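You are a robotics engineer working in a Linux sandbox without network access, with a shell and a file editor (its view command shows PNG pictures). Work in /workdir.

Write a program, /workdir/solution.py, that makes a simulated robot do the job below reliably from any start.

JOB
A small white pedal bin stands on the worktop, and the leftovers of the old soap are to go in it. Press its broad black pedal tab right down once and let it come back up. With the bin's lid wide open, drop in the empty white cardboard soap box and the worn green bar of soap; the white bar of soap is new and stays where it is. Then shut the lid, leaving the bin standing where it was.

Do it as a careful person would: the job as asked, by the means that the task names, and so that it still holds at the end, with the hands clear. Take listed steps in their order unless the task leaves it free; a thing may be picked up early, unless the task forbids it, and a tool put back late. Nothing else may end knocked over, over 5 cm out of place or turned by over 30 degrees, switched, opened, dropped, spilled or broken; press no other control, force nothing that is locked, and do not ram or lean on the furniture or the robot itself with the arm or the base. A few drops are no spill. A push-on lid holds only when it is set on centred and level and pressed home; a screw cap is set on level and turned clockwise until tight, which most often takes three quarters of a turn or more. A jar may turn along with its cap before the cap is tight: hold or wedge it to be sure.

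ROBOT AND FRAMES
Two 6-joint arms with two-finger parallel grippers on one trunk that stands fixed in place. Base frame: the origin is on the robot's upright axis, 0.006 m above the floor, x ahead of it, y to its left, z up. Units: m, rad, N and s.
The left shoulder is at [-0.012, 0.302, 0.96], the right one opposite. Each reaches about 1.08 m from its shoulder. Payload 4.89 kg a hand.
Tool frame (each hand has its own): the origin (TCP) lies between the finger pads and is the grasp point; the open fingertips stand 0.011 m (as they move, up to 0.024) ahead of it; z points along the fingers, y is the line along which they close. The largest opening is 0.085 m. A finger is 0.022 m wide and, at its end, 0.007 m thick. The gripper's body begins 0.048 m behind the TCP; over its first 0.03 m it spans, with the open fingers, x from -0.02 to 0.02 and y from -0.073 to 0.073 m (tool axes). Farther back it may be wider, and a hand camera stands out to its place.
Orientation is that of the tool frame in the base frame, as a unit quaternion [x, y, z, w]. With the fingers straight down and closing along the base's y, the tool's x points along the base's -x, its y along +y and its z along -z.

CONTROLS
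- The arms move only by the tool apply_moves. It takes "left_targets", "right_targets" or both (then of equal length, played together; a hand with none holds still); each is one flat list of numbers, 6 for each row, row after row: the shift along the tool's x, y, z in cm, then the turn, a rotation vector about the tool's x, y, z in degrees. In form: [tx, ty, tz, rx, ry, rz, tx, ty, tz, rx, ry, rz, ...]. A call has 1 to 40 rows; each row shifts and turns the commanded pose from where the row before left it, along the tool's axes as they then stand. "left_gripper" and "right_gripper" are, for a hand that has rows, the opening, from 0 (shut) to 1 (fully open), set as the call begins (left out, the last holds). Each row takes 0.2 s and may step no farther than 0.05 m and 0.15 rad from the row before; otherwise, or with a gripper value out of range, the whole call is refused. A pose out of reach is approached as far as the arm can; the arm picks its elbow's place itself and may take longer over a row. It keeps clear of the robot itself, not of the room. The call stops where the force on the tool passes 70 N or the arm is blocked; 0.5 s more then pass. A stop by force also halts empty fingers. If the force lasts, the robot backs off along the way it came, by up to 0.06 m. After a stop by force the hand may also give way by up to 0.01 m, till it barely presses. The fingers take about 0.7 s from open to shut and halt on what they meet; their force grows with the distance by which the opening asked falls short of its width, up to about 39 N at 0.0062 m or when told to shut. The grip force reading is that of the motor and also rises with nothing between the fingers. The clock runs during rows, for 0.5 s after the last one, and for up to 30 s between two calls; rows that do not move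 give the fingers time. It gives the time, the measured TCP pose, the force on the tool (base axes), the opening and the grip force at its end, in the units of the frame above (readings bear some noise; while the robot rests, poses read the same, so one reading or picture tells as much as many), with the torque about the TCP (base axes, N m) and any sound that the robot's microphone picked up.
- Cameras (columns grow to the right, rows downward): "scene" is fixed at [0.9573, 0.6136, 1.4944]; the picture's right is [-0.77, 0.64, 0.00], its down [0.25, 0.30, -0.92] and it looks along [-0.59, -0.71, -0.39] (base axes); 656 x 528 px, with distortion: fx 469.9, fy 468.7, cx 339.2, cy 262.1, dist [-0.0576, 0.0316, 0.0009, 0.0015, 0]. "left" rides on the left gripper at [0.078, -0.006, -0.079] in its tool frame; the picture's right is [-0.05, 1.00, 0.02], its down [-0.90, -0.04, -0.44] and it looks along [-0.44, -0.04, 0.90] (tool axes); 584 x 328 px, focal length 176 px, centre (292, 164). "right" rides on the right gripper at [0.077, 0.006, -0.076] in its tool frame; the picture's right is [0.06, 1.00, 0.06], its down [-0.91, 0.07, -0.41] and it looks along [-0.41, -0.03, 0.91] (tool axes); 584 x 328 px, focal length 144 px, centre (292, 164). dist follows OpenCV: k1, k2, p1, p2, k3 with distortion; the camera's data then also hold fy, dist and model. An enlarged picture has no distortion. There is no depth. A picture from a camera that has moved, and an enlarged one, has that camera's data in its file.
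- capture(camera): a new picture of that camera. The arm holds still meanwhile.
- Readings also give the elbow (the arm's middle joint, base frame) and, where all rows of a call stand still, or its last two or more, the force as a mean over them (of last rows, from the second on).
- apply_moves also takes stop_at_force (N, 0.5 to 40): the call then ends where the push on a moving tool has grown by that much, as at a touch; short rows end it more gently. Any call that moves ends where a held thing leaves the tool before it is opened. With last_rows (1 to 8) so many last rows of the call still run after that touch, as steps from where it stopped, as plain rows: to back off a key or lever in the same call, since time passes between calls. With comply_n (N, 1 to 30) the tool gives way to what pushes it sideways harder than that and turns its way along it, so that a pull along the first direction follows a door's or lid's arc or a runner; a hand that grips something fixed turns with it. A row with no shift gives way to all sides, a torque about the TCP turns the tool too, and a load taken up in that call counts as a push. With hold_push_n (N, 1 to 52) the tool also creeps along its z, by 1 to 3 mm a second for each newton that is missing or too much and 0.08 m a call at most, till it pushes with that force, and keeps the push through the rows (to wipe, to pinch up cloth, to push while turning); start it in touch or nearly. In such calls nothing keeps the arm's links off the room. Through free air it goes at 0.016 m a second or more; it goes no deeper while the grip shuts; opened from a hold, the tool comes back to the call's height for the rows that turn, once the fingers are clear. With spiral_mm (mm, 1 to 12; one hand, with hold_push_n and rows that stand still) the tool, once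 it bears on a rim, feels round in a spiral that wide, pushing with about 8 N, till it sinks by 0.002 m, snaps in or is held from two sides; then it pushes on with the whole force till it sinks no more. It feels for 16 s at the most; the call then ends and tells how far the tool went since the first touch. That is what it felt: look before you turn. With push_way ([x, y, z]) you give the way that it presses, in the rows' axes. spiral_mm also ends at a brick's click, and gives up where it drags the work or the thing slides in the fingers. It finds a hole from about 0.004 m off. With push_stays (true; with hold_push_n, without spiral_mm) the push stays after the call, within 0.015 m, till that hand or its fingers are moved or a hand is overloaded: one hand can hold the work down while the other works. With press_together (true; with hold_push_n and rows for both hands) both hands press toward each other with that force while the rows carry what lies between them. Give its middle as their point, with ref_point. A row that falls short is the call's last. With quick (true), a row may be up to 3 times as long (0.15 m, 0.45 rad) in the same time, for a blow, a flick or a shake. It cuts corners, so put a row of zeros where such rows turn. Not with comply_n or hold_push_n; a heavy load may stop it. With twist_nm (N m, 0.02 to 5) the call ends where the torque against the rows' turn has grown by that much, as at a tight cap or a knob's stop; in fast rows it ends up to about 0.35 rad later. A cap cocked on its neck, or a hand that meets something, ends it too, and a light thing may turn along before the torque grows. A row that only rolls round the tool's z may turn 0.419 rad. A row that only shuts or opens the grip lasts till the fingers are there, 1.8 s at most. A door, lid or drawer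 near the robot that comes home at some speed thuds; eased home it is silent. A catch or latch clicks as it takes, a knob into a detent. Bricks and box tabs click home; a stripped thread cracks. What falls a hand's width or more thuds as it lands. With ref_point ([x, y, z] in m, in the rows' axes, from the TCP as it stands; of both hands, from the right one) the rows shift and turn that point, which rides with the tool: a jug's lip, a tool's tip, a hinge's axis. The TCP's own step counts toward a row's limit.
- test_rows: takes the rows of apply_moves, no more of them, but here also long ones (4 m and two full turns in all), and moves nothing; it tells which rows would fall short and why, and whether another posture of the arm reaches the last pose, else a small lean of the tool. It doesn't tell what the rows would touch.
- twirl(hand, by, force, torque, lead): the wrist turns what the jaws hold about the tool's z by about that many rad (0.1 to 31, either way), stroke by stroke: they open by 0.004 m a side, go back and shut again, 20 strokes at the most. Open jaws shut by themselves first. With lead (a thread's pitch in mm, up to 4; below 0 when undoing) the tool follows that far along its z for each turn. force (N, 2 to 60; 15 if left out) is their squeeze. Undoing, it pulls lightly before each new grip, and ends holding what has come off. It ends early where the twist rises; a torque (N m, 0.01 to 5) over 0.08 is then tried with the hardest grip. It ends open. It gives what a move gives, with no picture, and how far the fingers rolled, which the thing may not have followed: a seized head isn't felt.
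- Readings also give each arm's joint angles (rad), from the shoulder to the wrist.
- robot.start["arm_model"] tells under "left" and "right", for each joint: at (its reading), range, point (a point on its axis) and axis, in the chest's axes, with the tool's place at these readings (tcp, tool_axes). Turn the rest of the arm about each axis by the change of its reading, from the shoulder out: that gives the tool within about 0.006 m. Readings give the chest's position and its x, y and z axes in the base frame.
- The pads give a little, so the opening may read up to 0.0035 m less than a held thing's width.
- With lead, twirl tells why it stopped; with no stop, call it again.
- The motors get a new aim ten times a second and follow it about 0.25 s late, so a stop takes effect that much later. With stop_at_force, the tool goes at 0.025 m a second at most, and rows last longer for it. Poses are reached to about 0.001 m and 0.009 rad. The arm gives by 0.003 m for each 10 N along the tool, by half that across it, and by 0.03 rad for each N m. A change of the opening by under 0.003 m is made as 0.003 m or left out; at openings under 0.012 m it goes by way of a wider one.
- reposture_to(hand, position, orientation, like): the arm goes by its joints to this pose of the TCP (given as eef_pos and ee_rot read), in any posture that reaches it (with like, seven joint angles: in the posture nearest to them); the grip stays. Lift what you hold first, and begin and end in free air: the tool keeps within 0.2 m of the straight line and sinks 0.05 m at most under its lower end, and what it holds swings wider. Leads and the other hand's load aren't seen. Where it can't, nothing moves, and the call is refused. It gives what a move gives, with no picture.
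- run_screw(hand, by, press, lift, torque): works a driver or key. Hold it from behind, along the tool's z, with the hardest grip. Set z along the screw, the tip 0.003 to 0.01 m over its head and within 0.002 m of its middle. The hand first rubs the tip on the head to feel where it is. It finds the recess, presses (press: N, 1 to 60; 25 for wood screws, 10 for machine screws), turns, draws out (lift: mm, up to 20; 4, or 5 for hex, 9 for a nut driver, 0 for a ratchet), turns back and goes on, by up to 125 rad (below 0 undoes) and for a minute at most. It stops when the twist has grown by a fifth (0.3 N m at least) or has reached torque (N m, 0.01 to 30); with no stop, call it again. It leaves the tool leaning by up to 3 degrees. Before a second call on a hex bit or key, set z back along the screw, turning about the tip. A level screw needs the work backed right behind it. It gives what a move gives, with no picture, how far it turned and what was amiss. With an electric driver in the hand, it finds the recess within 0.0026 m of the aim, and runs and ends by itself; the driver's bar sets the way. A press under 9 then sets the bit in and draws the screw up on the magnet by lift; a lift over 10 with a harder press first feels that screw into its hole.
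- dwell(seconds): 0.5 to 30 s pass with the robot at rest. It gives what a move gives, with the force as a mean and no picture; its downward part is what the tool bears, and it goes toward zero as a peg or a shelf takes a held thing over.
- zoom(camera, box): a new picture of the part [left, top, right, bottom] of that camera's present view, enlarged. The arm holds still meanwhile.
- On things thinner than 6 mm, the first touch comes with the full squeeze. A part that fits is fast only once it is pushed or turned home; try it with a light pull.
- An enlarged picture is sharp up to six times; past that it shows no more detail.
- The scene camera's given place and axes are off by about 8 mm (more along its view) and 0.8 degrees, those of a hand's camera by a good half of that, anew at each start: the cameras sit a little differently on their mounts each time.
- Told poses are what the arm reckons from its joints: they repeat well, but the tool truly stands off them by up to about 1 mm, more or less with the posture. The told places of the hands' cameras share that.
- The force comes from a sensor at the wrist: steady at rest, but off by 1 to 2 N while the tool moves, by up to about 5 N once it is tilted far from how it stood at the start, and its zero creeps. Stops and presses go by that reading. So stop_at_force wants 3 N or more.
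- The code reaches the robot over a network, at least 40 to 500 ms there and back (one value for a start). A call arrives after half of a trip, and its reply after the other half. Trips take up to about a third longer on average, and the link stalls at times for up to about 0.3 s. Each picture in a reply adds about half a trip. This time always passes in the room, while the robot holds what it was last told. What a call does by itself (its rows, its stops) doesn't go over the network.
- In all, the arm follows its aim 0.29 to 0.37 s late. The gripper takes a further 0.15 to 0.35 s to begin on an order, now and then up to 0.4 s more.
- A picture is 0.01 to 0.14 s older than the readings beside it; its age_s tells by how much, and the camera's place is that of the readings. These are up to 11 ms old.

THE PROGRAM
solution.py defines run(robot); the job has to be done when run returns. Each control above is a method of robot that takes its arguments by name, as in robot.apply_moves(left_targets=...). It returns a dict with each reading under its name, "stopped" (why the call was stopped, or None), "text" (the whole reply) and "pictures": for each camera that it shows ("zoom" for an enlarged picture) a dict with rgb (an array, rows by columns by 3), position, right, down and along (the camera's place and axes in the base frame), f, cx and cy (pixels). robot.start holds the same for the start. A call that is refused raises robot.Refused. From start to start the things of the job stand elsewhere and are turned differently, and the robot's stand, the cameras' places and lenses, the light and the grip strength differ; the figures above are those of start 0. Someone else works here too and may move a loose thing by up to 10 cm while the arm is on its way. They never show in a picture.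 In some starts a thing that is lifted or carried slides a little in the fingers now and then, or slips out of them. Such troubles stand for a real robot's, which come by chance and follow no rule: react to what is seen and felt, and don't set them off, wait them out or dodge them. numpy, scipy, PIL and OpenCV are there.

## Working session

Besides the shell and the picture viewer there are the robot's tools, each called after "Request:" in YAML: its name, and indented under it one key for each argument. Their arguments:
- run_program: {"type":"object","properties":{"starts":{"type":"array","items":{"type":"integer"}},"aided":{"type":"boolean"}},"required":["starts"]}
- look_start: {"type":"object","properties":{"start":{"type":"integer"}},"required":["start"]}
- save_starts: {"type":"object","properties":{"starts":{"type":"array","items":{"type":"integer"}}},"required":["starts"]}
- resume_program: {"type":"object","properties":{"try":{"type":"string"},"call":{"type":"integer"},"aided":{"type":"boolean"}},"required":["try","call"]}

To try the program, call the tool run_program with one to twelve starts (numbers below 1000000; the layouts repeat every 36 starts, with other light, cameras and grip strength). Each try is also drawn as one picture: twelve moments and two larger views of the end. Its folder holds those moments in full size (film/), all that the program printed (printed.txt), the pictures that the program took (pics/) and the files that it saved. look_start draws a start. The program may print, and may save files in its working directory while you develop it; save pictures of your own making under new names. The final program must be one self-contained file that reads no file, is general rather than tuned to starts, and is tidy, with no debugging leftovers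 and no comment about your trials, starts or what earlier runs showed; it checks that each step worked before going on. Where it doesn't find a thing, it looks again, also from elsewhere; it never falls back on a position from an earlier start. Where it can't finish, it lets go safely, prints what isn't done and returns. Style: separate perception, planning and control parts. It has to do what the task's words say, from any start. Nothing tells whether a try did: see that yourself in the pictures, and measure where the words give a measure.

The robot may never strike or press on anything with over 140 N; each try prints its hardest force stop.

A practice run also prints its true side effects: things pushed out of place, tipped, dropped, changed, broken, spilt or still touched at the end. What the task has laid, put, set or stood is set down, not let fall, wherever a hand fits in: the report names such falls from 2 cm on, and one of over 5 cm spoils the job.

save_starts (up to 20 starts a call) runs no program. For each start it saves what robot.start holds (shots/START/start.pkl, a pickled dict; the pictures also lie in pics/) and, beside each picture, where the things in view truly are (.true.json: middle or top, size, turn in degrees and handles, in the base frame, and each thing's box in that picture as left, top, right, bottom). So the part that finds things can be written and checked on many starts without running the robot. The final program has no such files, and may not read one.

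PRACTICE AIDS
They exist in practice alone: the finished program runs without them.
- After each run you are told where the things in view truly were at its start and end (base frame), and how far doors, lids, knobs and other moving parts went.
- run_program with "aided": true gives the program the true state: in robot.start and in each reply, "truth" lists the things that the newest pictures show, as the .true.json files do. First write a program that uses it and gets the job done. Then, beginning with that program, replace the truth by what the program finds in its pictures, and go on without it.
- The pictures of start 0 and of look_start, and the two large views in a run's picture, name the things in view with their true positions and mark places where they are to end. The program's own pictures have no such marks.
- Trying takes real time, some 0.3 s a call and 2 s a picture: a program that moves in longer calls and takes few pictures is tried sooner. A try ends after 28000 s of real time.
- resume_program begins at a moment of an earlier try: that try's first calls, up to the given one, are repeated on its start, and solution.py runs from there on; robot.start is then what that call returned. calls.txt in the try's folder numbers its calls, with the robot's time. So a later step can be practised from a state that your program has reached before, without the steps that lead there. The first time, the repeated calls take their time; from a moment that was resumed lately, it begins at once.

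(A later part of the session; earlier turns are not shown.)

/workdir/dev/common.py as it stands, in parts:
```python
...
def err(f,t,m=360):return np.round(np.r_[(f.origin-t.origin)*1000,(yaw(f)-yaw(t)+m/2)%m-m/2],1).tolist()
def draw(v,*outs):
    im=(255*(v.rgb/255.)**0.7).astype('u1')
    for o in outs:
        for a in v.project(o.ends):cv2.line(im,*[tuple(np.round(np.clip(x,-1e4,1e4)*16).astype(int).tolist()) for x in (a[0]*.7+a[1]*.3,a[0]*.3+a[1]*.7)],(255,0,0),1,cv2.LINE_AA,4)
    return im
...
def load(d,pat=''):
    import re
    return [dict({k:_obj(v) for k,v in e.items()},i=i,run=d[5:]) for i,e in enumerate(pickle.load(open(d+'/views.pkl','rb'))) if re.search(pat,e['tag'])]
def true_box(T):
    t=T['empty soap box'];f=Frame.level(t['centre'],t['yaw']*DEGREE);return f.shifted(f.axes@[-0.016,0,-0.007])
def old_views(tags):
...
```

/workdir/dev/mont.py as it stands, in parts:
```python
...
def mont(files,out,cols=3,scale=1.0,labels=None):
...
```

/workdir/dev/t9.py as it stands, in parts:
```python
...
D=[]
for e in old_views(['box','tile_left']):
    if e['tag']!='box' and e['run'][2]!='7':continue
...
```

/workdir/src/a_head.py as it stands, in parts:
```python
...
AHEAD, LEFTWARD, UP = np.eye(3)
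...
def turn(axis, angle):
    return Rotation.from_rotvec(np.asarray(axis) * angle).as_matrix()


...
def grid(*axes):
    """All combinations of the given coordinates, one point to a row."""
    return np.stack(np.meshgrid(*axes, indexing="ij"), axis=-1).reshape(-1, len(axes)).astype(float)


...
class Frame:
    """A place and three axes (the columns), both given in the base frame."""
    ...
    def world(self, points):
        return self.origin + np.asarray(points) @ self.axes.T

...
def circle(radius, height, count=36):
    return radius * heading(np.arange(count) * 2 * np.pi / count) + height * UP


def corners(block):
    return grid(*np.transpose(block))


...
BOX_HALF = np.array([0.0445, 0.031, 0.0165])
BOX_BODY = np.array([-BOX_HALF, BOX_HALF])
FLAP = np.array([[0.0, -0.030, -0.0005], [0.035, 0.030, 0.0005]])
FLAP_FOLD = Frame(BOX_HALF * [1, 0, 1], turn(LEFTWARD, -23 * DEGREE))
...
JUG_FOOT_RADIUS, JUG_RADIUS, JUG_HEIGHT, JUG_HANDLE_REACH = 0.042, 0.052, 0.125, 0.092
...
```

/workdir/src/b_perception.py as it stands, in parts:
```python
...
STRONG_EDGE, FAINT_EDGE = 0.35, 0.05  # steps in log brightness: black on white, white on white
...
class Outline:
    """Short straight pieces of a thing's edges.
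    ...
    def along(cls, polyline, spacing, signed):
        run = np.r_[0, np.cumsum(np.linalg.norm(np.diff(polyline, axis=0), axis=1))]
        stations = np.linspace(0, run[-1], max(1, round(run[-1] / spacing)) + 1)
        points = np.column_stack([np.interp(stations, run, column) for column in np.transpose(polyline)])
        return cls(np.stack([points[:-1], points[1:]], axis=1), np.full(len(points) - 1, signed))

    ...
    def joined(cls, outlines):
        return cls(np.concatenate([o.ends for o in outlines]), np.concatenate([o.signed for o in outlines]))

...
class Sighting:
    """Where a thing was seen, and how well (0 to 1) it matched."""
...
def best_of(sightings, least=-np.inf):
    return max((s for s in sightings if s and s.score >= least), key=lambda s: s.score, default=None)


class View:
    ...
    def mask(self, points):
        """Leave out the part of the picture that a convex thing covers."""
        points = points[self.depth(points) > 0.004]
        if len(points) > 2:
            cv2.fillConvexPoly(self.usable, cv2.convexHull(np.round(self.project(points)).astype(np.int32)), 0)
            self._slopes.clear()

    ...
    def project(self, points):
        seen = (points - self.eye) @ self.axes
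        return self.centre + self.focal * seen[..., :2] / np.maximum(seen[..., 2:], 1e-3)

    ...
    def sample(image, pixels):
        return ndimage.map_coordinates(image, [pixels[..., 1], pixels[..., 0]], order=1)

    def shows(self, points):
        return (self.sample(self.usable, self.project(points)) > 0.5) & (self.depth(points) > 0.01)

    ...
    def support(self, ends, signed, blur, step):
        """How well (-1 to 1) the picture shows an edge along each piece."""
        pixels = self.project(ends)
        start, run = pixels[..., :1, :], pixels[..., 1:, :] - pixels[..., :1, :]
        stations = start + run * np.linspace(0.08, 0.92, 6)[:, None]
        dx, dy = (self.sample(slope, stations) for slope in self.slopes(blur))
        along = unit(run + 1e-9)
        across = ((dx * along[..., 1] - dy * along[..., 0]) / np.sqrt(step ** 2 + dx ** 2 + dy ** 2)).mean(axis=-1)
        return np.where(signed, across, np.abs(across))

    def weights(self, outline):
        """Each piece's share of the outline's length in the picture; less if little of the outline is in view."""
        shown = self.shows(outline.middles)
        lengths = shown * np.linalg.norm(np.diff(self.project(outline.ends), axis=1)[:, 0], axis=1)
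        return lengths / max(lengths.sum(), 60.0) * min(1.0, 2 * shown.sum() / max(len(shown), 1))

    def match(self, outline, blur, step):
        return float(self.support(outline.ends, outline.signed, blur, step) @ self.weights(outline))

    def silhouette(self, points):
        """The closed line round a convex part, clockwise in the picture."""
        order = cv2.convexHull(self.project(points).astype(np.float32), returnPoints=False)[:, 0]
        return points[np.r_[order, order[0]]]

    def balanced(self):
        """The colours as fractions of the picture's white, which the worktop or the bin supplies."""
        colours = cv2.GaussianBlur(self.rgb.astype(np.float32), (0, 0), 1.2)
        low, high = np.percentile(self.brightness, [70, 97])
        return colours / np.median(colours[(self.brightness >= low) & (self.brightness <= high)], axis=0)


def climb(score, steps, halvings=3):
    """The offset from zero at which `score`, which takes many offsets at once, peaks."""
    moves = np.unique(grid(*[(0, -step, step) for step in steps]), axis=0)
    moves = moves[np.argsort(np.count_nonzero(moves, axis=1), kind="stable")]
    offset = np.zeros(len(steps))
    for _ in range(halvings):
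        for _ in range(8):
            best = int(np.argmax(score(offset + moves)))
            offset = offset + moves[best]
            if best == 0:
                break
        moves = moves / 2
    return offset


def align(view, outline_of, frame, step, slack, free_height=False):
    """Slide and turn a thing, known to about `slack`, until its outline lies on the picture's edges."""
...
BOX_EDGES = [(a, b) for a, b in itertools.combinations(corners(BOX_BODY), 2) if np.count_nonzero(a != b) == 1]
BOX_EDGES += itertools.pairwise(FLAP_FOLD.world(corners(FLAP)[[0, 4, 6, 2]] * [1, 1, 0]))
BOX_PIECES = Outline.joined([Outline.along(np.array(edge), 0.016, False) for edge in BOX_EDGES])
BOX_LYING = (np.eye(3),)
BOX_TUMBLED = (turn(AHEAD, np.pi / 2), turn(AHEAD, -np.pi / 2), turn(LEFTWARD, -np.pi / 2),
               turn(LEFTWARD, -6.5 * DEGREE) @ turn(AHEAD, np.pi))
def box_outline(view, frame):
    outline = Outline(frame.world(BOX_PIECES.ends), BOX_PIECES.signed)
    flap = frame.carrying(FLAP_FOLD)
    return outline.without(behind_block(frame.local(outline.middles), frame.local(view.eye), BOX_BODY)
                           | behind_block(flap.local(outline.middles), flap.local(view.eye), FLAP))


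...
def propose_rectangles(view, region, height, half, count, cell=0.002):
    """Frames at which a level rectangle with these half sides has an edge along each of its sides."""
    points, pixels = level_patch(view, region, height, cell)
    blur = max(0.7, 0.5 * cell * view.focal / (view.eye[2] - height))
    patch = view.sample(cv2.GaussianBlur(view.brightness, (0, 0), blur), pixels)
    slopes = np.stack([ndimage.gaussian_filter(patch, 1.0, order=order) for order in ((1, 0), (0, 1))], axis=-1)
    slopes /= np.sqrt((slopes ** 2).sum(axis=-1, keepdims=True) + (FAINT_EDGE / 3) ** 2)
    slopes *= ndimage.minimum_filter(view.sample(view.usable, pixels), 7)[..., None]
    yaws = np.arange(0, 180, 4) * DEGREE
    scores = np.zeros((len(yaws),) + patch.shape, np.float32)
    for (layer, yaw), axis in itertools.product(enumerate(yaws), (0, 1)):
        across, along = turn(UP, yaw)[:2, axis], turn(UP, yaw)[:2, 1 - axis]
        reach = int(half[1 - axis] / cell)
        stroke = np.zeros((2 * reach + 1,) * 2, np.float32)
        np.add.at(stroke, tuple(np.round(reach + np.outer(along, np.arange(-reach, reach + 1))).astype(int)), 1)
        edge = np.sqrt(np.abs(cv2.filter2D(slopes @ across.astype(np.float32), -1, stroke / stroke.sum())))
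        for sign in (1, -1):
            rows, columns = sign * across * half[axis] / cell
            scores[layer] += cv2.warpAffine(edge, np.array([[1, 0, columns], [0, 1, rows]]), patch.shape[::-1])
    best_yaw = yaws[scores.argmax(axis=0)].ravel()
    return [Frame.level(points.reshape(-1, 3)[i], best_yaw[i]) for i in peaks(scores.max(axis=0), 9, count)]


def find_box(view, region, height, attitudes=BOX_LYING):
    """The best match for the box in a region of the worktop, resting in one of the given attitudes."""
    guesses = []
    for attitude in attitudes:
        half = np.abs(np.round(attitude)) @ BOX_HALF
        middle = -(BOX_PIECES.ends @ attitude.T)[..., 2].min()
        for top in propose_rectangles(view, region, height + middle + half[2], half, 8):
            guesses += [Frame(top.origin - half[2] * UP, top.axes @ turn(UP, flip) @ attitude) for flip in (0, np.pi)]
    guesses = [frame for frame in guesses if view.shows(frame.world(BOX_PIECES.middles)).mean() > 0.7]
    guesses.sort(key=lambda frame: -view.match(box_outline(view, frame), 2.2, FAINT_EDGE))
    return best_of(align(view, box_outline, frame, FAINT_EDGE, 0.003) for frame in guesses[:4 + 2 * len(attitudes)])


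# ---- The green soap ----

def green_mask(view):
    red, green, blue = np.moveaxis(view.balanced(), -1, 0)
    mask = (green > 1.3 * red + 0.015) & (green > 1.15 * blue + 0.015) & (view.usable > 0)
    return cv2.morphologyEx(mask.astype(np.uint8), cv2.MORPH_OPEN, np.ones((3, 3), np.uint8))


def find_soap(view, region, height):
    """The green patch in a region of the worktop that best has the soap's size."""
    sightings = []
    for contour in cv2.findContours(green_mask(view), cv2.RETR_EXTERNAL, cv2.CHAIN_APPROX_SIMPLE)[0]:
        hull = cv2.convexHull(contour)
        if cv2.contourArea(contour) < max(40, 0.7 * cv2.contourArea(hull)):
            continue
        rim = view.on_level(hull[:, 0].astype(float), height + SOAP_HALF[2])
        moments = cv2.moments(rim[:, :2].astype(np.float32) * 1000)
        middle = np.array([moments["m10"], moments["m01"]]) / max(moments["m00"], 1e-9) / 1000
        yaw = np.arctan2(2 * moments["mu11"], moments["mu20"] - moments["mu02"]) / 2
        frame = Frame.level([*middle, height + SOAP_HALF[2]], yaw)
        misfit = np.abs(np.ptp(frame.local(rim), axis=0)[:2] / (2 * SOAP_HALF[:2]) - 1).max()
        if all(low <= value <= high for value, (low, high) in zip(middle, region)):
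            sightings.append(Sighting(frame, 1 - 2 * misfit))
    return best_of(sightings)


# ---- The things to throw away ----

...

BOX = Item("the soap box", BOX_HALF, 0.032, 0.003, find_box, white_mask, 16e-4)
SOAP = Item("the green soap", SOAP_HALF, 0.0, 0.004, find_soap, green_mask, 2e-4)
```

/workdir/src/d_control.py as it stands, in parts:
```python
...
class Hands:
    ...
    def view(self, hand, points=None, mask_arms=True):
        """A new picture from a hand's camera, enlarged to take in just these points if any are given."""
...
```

View /workdir/dev/m1.png

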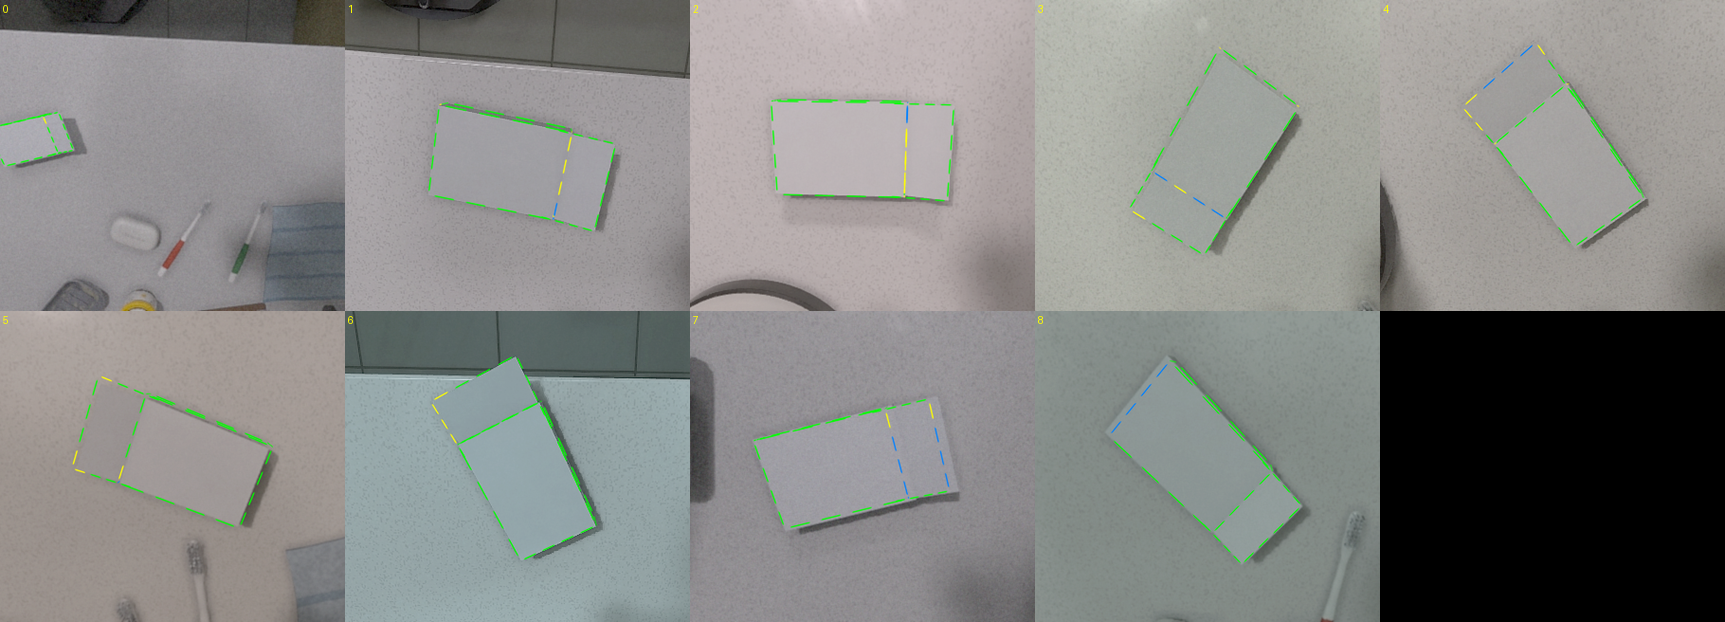

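```bash
cd /workdir && python3 - <<'E'
s=open('/workdir/src/b_perception.py').read()
s=s.replace('''BOX_EDGES += itertools.pairwise(FLAP_FOLD.world(corners(FLAP)[[0, 4, 6, 2]] * [1, 1, 0]))
BOX_PIECES = Outline.joined([Outline.along(np.array(edge), 0.016, False) for edge in BOX_EDGES])''',
'''BOX_END_EDGES = [corners(BOX_BODY)[[1, 3]], *itertools.pairwise(FLAP_FOLD.world(corners(FLAP)[[0, 4, 6, 2]] * [1, 1, 0]))]
BOX_PIECES = Outline.joined([Outline.along(np.array(edge), 0.02, False)  # what tells the ends apart counts double
                             for edge in BOX_EDGES + 2 * BOX_END_EDGES])''')
s=s.replace('''    """Frames at which a level rectangle with these half sides has an edge along each of its sides."""''','''    """Frames at which a level rectangle with these half sides is white and has an edge along each side."""''')
s=s.replace('''    best_yaw = yaws''','''    scores *= ndimage.uniform_filter(view.sample(view.whiteness, pixels), int(1.6 * min(half[:2]) / cell))
    best_yaw = yaws''')
a=s.index('def find_box');b=s.index('# ---- The green soap')
s=s[:a]+'''def fit_box(view, frame):
    fit = align(view, box_outline, frame, FAINT_EDGE, 0.004)
    inside = view.project(fit.frame.world(grid(*np.linspace(-0.8, 0.8, 4) * BOX_HALF[:, None])))
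    in_view = view.shows(fit.frame.world(BOX_PIECES.middles)).mean()
    return Sighting(fit.frame, fit.score * view.sample(view.whiteness, inside).mean() * min(1.0, in_view / 0.85))


def find_box(view, region, height, tumbled):
    """The best match for the box in a region of the worktop; if it has tumbled, it may rest on any side."""
    fits = []
    for attitude in BOX_LYING + BOX_TUMBLED * tumbled:
        half = np.abs(np.round(attitude)) @ BOX_HALF
        middle = -(BOX_PIECES.ends @ attitude.T)[..., 2].min()
        guesses = [Frame(top.origin - half[2] * UP, top.axes @ turn(UP, flip) @ attitude)
                   for top in propose_rectangles(view, region, height + middle + half[2], half, 8) for flip in (0, np.pi)]
        guesses.sort(key=lambda frame: -view.match(box_outline(view, frame), 2.2, FAINT_EDGE))
        fits += [fit_box(view, frame) for frame in guesses[:5]]
    best = best_of(fits).frame
    by_a_flap = FLAP_REACH * best.axes[:, 0] * [1, 1, 0]
    return best_of(fit_box(view, Frame(best.origin + shift * by_a_flap, turn(UP, flip) @ best.axes))
                   for shift in (-1, 0, 1) for flip in (0, np.pi))


'''+s[b:]
s=s.replace('''    def balanced(self):''','''    @functools.cached_property
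    def colours(self):''').replace("view.balanced()","view.colours")
s=s.replace('''

def climb(''','''
    @functools.cached_property
    def whiteness(self):
        """1 where the picture is white or a light grey, 0 where it is coloured or dark."""
        level = self.colours.mean(axis=-1)
        tint = np.ptp(self.colours, axis=-1) / (level + 0.05)
        return np.clip((0.24 - tint) / 0.1, 0, 1) * np.clip((level - 0.2) / 0.25, 0, 1)


def climb(''')
s=s.replace("def find_soap(view, region, height):","def find_soap(view, region, height, tumbled):").replace("BOX_HALF, 0.032,","BOX_HALF, FLAP_REACH,")
s=s.replace("np.linspace(0.08, 0.92, 6)","np.linspace(0.06, 0.94, 8)")
s=s.replace('''# ---- The things to throw away''','''# ---- The jug ----

def jug_outline(view, frame):
    """The rim, the foot and the flanks, which all show, as the jug is clear."""
    rim, foot = frame.world(circle(JUG_RADIUS, JUG_HEIGHT)), frame.world(circle(JUG_FOOT_RADIUS, 0))
    return Outline.joined([Outline.along(view.silhouette(points), 0.018, False) for points in (rim, np.vstack([rim, foot]))])


def find_jug(view, region, height):
    """The best match for the jug.  Its outline keeps its shape over each small square of the region."""
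    offsets = grid(*[np.arange(-0.018, 0.02, 0.004)] * 2, [0])
    guesses = []
    for place in grid(*(np.arange(low, high + 0.04, 0.04) for low, high in region), [height]):
        outline = jug_outline(view, Frame.level(place, 0.0))
        inside = place + offsets[:, None] + np.vstack([circle(0.03, level, 6) for level in (0.01, 0.06, 0.12)])
        scores = view.support(outline.ends + offsets[:, None, None], False, 2.2, FAINT_EDGE) @ view.weights(outline)
        scores *= view.sample(view.whiteness * view.usable, view.project(inside)).mean(axis=1)
        guesses.append(Sighting(Frame.level(place + offsets[scores.argmax()], 0.0), scores.max()))
    return best_of(guesses)


# ---- The things to throw away''')
open('/workdir/src/b_perception.py','w').write(s)
s=open('/workdir/src/a_head.py').read()
s=s.replace("\n\nSOAP_HALF","\nFLAP_REACH = 0.032\n\nSOAP_HALF")
open('/workdir/src/a_head.py','w').write(s)
E
cat > dev/t8.py <<'E'
from common import *
for e in old_views(['tile_left','box']):
    v=e['view'];t=true_box(e['truth']);reg=((0.28,0.9),(-0.1,0.75)) if e['tag']!='box' else np.c_[t.origin[:2]-.13,t.origin[:2]+.13]
    a=find_box(v,reg,e['z'],False);v.mask(t.world(BOX_PIECES.middles*1.2));b=find_box(v,reg,e['z'],False);c=find_box(v,reg,e['z'],True)
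    print(e['run'][2:].replace('_start',' '),e['tag'][:4],np.round(err(a.frame,t))[[0,1,3]],'%.2f false %.2f %.2f'%(a.score,b.score,c.score),end='\n' if e['tag']=='box' else ' | ')
E
cat > dev/t10.py <<'E'
from common import *
ims=[]
for e in old_views(['tile_right','tile_left']):
    v=e['view'];t=time.time();R=e['tag']=='tile_right';s=find_jug(v,((0.35,0.9),(-0.75,0) if R else (0,.75)),e['z']);print(e['run'],e['tag'][5],s.frame.origin[:2].round(3),round(s.score,2),end='\n' if not R else ' | ')
    if R:ims.append(draw(v,jug_outline(v,s.frame)))
print(time.time()-t,load('runs/009_start4')[-1]['truth'].get('measuring jug'))
mont(ims[:12],'dev/m1.png',4,.75)
E
export OMP_NUM_THREADS=1 OPENBLAS_NUM_THREADS=1; python3 dev/t10.py > /tmp/a.txt & python3 dev/t8.py; wait; cat /tmp/a.txt
```

```text
7 14 tile [3. 3. 0.] 0.72 false 0.64 0.64 | 7 14 box [  27.  -18. -179.] 0.70 false 0.36 0.39
7 39 tile [-2. -3. -1.] 0.71 false 0.64 0.72 | 7 39 box [-4. -4.  0.] 0.69 false 0.40 0.40
7 4 tile [123. -65. 138.] 0.60 false 0.60 0.63 | 7 4 box [-15.   2. 180.] 0.54 false 0.42 0.45
7 46 tile [3. 4. 0.] 0.82 false 0.72 0.72 | 7 46 box [ -10.  -35. -177.] 0.55 false 0.50 0.50
7 55 tile [-2. -1. -1.] 0.80 false 0.62 0.70 | 7 55 box [-0. -2.  0.] 0.74 false 0.51 0.68
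7 7 tile [ -5. -10.  -1.] 0.90 false 0.64 0.64 | 7 7 box [ 2. -9. -2.] 0.58 false 0.39 0.39
5 1 tile [  12.   35. -180.] 0.79 false 0.60 0.68 | 5 1 box [ 6.  2. -0.] 0.84 false 0.39 0.46
5 13 tile [-6. -3.  0.] 0.83 false 0.58 0.75 | 5 13 box [-5. -2.  1.] 0.82 false 0.34 0.41
5 14 tile [ 4.  3. -0.] 0.73 false 0.59 0.74 | 5 14 box [ 0.  2. -0.] 0.61 false 0.49 0.50
5 2 tile [-6.  2.  1.] 0.76 false 0.51 0.68 | 5 2 box [-4.  3.  0.] 0.68 false 0.34 0.34
5 4 tile [-10.  -8.   0.] 0.74 false 0.59 0.68 | 5 4 box [-9.  2. -0.] 0.69 false 0.41 0.41
5 5 tile [-1. -0. -0.] 0.84 false 0.61 0.61 | 5 5 box [-3.  0.  1.] 0.76 false 0.41 0.46
5 7 tile [-8. -7. -0.] 0.89 false 0.57 0.71 | 5 7 box [-10.  30. 179.] 0.82 false 0.36 0.36
5 9 tile [-3.  2. -0.] 0.92 false 0.58 0.76 | 5 9 box [-2. -0. -1.] 0.89 false 0.35 0.35
007_start14 r [ 0.712 -0.388] 0.78 | 007_start14 l [0.684 0.434] 0.71
007_start39 r [ 0.704 -0.548] 0.68 | 007_start39 l [0.588 0.538] 0.66
007_start4 r [ 0.748 -0.312] 0.68 | 007_start4 l [0.532 0.502] 0.59
007_start46 r [ 0.644 -0.544] 0.8 | 007_start46 l [0.604 0.098] 0.68
007_start55 r [ 0.744 -0.36 ] 0.65 | 007_start55 l [0.704 0.298] 0.64
007_start7 r [ 0.592 -0.46 ] 0.68 | 007_start7 l [0.728 0.406] 0.53
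005_start1 r [ 0.692 -0.508] 0.79 | 005_start1 l [ 0.592 -0.002] 0.56
005_start13 r [ 0.692 -0.484] 0.8 | 005_start13 l [0.692 0.234] 0.61
005_start14 r [ 0.708 -0.392] 0.91 | 005_start14 l [0.696 0.43 ] 0.61
005_start2 r [ 0.7   -0.392] 0.78 | 005_start2 l [0.684 0.118] 0.7
005_start4 r [ 0.748 -0.312] 0.56 | 005_start4 l [0.708 0.502] 0.57
005_start5 r [ 0.684 -0.44 ] 0.85 | 005_start5 l [0.704 0.254] 0.63
005_start7 r [ 0.584 -0.456] 0.71 | 005_start7 l [0.484 0.11 ] 0.55
005_start9 r [ 0.716 -0.42 ] 0.61 | 005_start9 l [0.588 0.434] 0.49
1.0508489608764648 {'name': 'measuring jug', 'centre': [0.759, -0.319, 0.911], 'size': [0.148, 0.105, 0.125], 'yaw': -57.0, 'tilt': 0, 'foot_top_z': [0.849, 0.974], 'handles': [[0.796, -0.375, 0.917]]}
```

View /workdir/dev/m1.png

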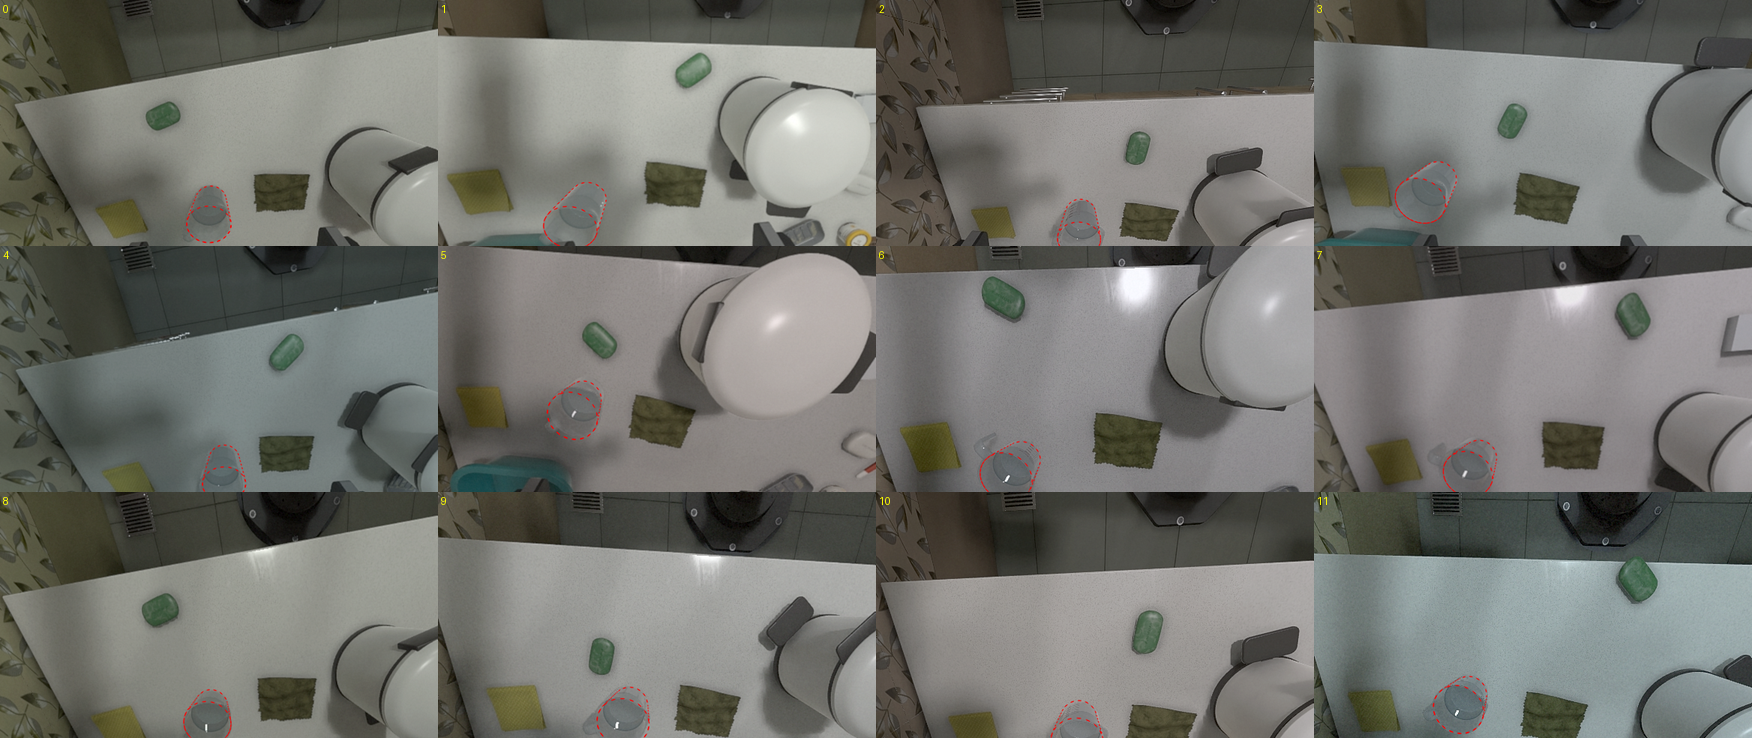

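```bash
cd /workdir && cat src/a_head.py && cat dev/build.sh
```

```text
"""Put the empty soap box and the worn green soap into the pedal bin.

One hand presses the pedal while the other waits to take over the raised lid,
which would sink shut again, and swings it back until it stays open.  The two
leftovers are dropped in and the lid is tipped shut onto its damper.

Parts: geometry, shapes, perception, planning, control, the job.
"""
import functools
import itertools
from collections.abc import Callable
from dataclasses import dataclass, replace

import cv2
import numpy as np
from scipy import ndimage
from scipy.spatial.distance import cdist
from scipy.spatial.transform import Rotation

# =============================================================================
# Geometry
# =============================================================================

AHEAD, LEFTWARD, UP = np.eye(3)
HANDS = ("left", "right")
SIDE = {"left": 1.0, "right": -1.0}
OTHER = {"left": "right", "right": "left"}
DEGREE = np.pi / 180


def unit(vector):
    return vector / np.linalg.norm(vector, axis=-1, keepdims=True)


def dot(first, second):
    return (first * second).sum(axis=-1)


def turn(axis, angle):
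    return Rotation.from_rotvec(np.asarray(axis) * angle).as_matrix()


def facing(direction):
    """Some axes whose third one points this way."""
    z = unit(direction)
    x = unit(np.cross(np.eye(3)[np.argmin(np.abs(z))], z))
    return np.column_stack([x, np.cross(z, x), z])


def heading(yaw):
    return np.stack([np.cos(yaw), np.sin(yaw), np.zeros_like(yaw)], axis=-1)


def grid(*axes):
    """All combinations of the given coordinates, one point to a row."""
    return np.stack(np.meshgrid(*axes, indexing="ij"), axis=-1).reshape(-1, len(axes)).astype(float)


@dataclass(frozen=True)
class Frame:
    """A place and three axes (the columns), both given in the base frame."""

    origin: np.ndarray
    axes: np.ndarray

    @classmethod
    def level(cls, origin, yaw):
        return cls(np.array(origin, float), turn(UP, yaw))

    def world(self, points):
        return self.origin + np.asarray(points) @ self.axes.T

    def local(self, points):
        return (np.asarray(points) - self.origin) @ self.axes

    def shifted(self, shift):
        return Frame(self.origin + shift, self.axes)

    def carrying(self, inner):
        """The frame that is `inner` as seen from this one."""
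        return Frame(self.world(inner.origin), self.axes @ inner.axes)

    def relative(self, outer):
        """The frame `outer` as seen from this one."""
        return Frame(self.local(outer.origin), self.axes.T @ outer.axes)

    def distance(self, other):
        return float(np.linalg.norm(other.origin - self.origin))

    def angle(self, other):
        return float(Rotation.from_matrix(self.axes.T @ other.axes).magnitude())


def circle(radius, height, count=36):
    return radius * heading(np.arange(count) * 2 * np.pi / count) + height * UP


def corners(block):
    return grid(*np.transpose(block))


def rounded(block, radius):
    """Points round a block whose four upright edges are rounded off."""
    core = corners(block + np.array([[radius, radius, 0], [-radius, -radius, 0]]))
    return (core[:, None] + circle(radius, 0, 12)).reshape(-1, 3)


def outside_by(*excesses):
    """Signed distance to a solid from the amounts by which its extents are exceeded."""
    excess = np.stack(np.broadcast_arrays(*excesses))
    return np.sqrt((np.maximum(excess, 0) ** 2).sum(axis=0)) + np.minimum(excess.max(axis=0), 0)


def block_distance(points, block):
    excess = np.abs(points - block.mean(axis=0)) - (block[1] - block[0]) / 2
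    return outside_by(*np.moveaxis(excess, -1, 0))


def tube_distance(points, radius, bottom, top, bore=-np.inf):
    spread, height = np.hypot(points[..., 0], points[..., 1]), points[..., 2]
    return outside_by(np.maximum(spread - radius, bore - spread), np.maximum(height - top, bottom - height))


def behind_block(points, eye, block):
    """Whether a block, taken a little smaller, hides the points from the eye."""
    crossings = ((block + [[0.0004], [-0.0004]])[:, None] - points) / (eye - points + 1e-9)
    return np.maximum(crossings.min(axis=0).max(axis=1), 0) < crossings.max(axis=0).min(axis=1)


def behind_cylinder(points, eye, radius, bottom, top):
    """Whether an upright cylinder about the origin hides the points from the eye."""
    ray = eye - points + 1e-9
    square = (ray[:, :2] ** 2).sum(axis=1)
    middle = -(points[:, :2] * ray[:, :2]).sum(axis=1) / square
    half = np.sqrt(np.maximum(middle ** 2 - ((points[:, :2] ** 2).sum(axis=1) - radius ** 2) / square, 0))
    ends = (np.array([[bottom], [top]]) - points[:, 2]) / ray[:, 2]
    return np.maximum(np.maximum(middle - half, ends.min(axis=0)), 0) < np.minimum(middle + half, ends.max(axis=0))


# =============================================================================
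# Shapes (m).  A block is its lowest and its highest corner.
# =============================================================================

# The bin, from the middle of its foot, with x toward the pedal.
BIN_RADIUS = 0.095
WALL_RADIUS = 0.093
MOUTH_RADIUS = 0.085
FOOT_HEIGHT = 0.025
BAND_HEIGHT = 0.216
RIM_HEIGHT = 0.225
PEDAL = np.array([[0.0955, -0.046, 0.0345], [0.145, 0.046, 0.044]])
PEDAL_STROKE = 0.0225
HINGE_BLOCK = np.array([[-0.0955, -0.035, 0.193], [-0.088, 0.035, 0.235]])
HINGE = np.array([-0.0955, 0.0, 0.229])

# Its lid, in the same coordinates while it is shut.
LID_BOTTOM, LID_SHOULDER, LID_TOP = 0.228, 0.237, 0.261
LID_TAB = np.array([[0.085, -0.036, 0.229], [0.115, 0.036, 0.235]])
LID_ON_PEDAL = 68 * DEGREE
LID_STAYS = 91 * DEGREE
LID_WIDE_OPEN = 94 * DEGREE

# The soap box, from the middle of its body, with x toward the open flap.
BOX_HALF = np.array([0.0445, 0.031, 0.0165])
BOX_BODY = np.array([-BOX_HALF, BOX_HALF])
FLAP = np.array([[0.0, -0.030, -0.0005], [0.035, 0.030, 0.0005]])
FLAP_FOLD = Frame(BOX_HALF * [1, 0, 1], turn(LEFTWARD, -23 * DEGREE))
FLAP_REACH = 0.032

SOAP_HALF = np.array([0.0395, 0.0255, 0.011])

# The water jug, which may stand close to the soap.
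JUG_FOOT_RADIUS, JUG_RADIUS, JUG_HEIGHT, JUG_HANDLE_REACH = 0.042, 0.052, 0.125, 0.092

FULL_OPENING = 0.085


def tip_reach(opening):
    """How far the fingertips stand ahead of the TCP at this opening."""
    return np.sqrt(0.0575 ** 2 - (opening / 2 - 0.0055) ** 2) - 0.033


def lid_frame(bin_frame, angle):
    swing = turn(LEFTWARD, -angle)
    return bin_frame.carrying(Frame(HINGE - swing @ HINGE, swing))


cd /workdir; cat src/[a-e]_*.py > solution.py; [ "$1" = final ] || cat dev/shim.py >> solution.py; python3 -m py_compile solution.py && wc -l solution.py
```

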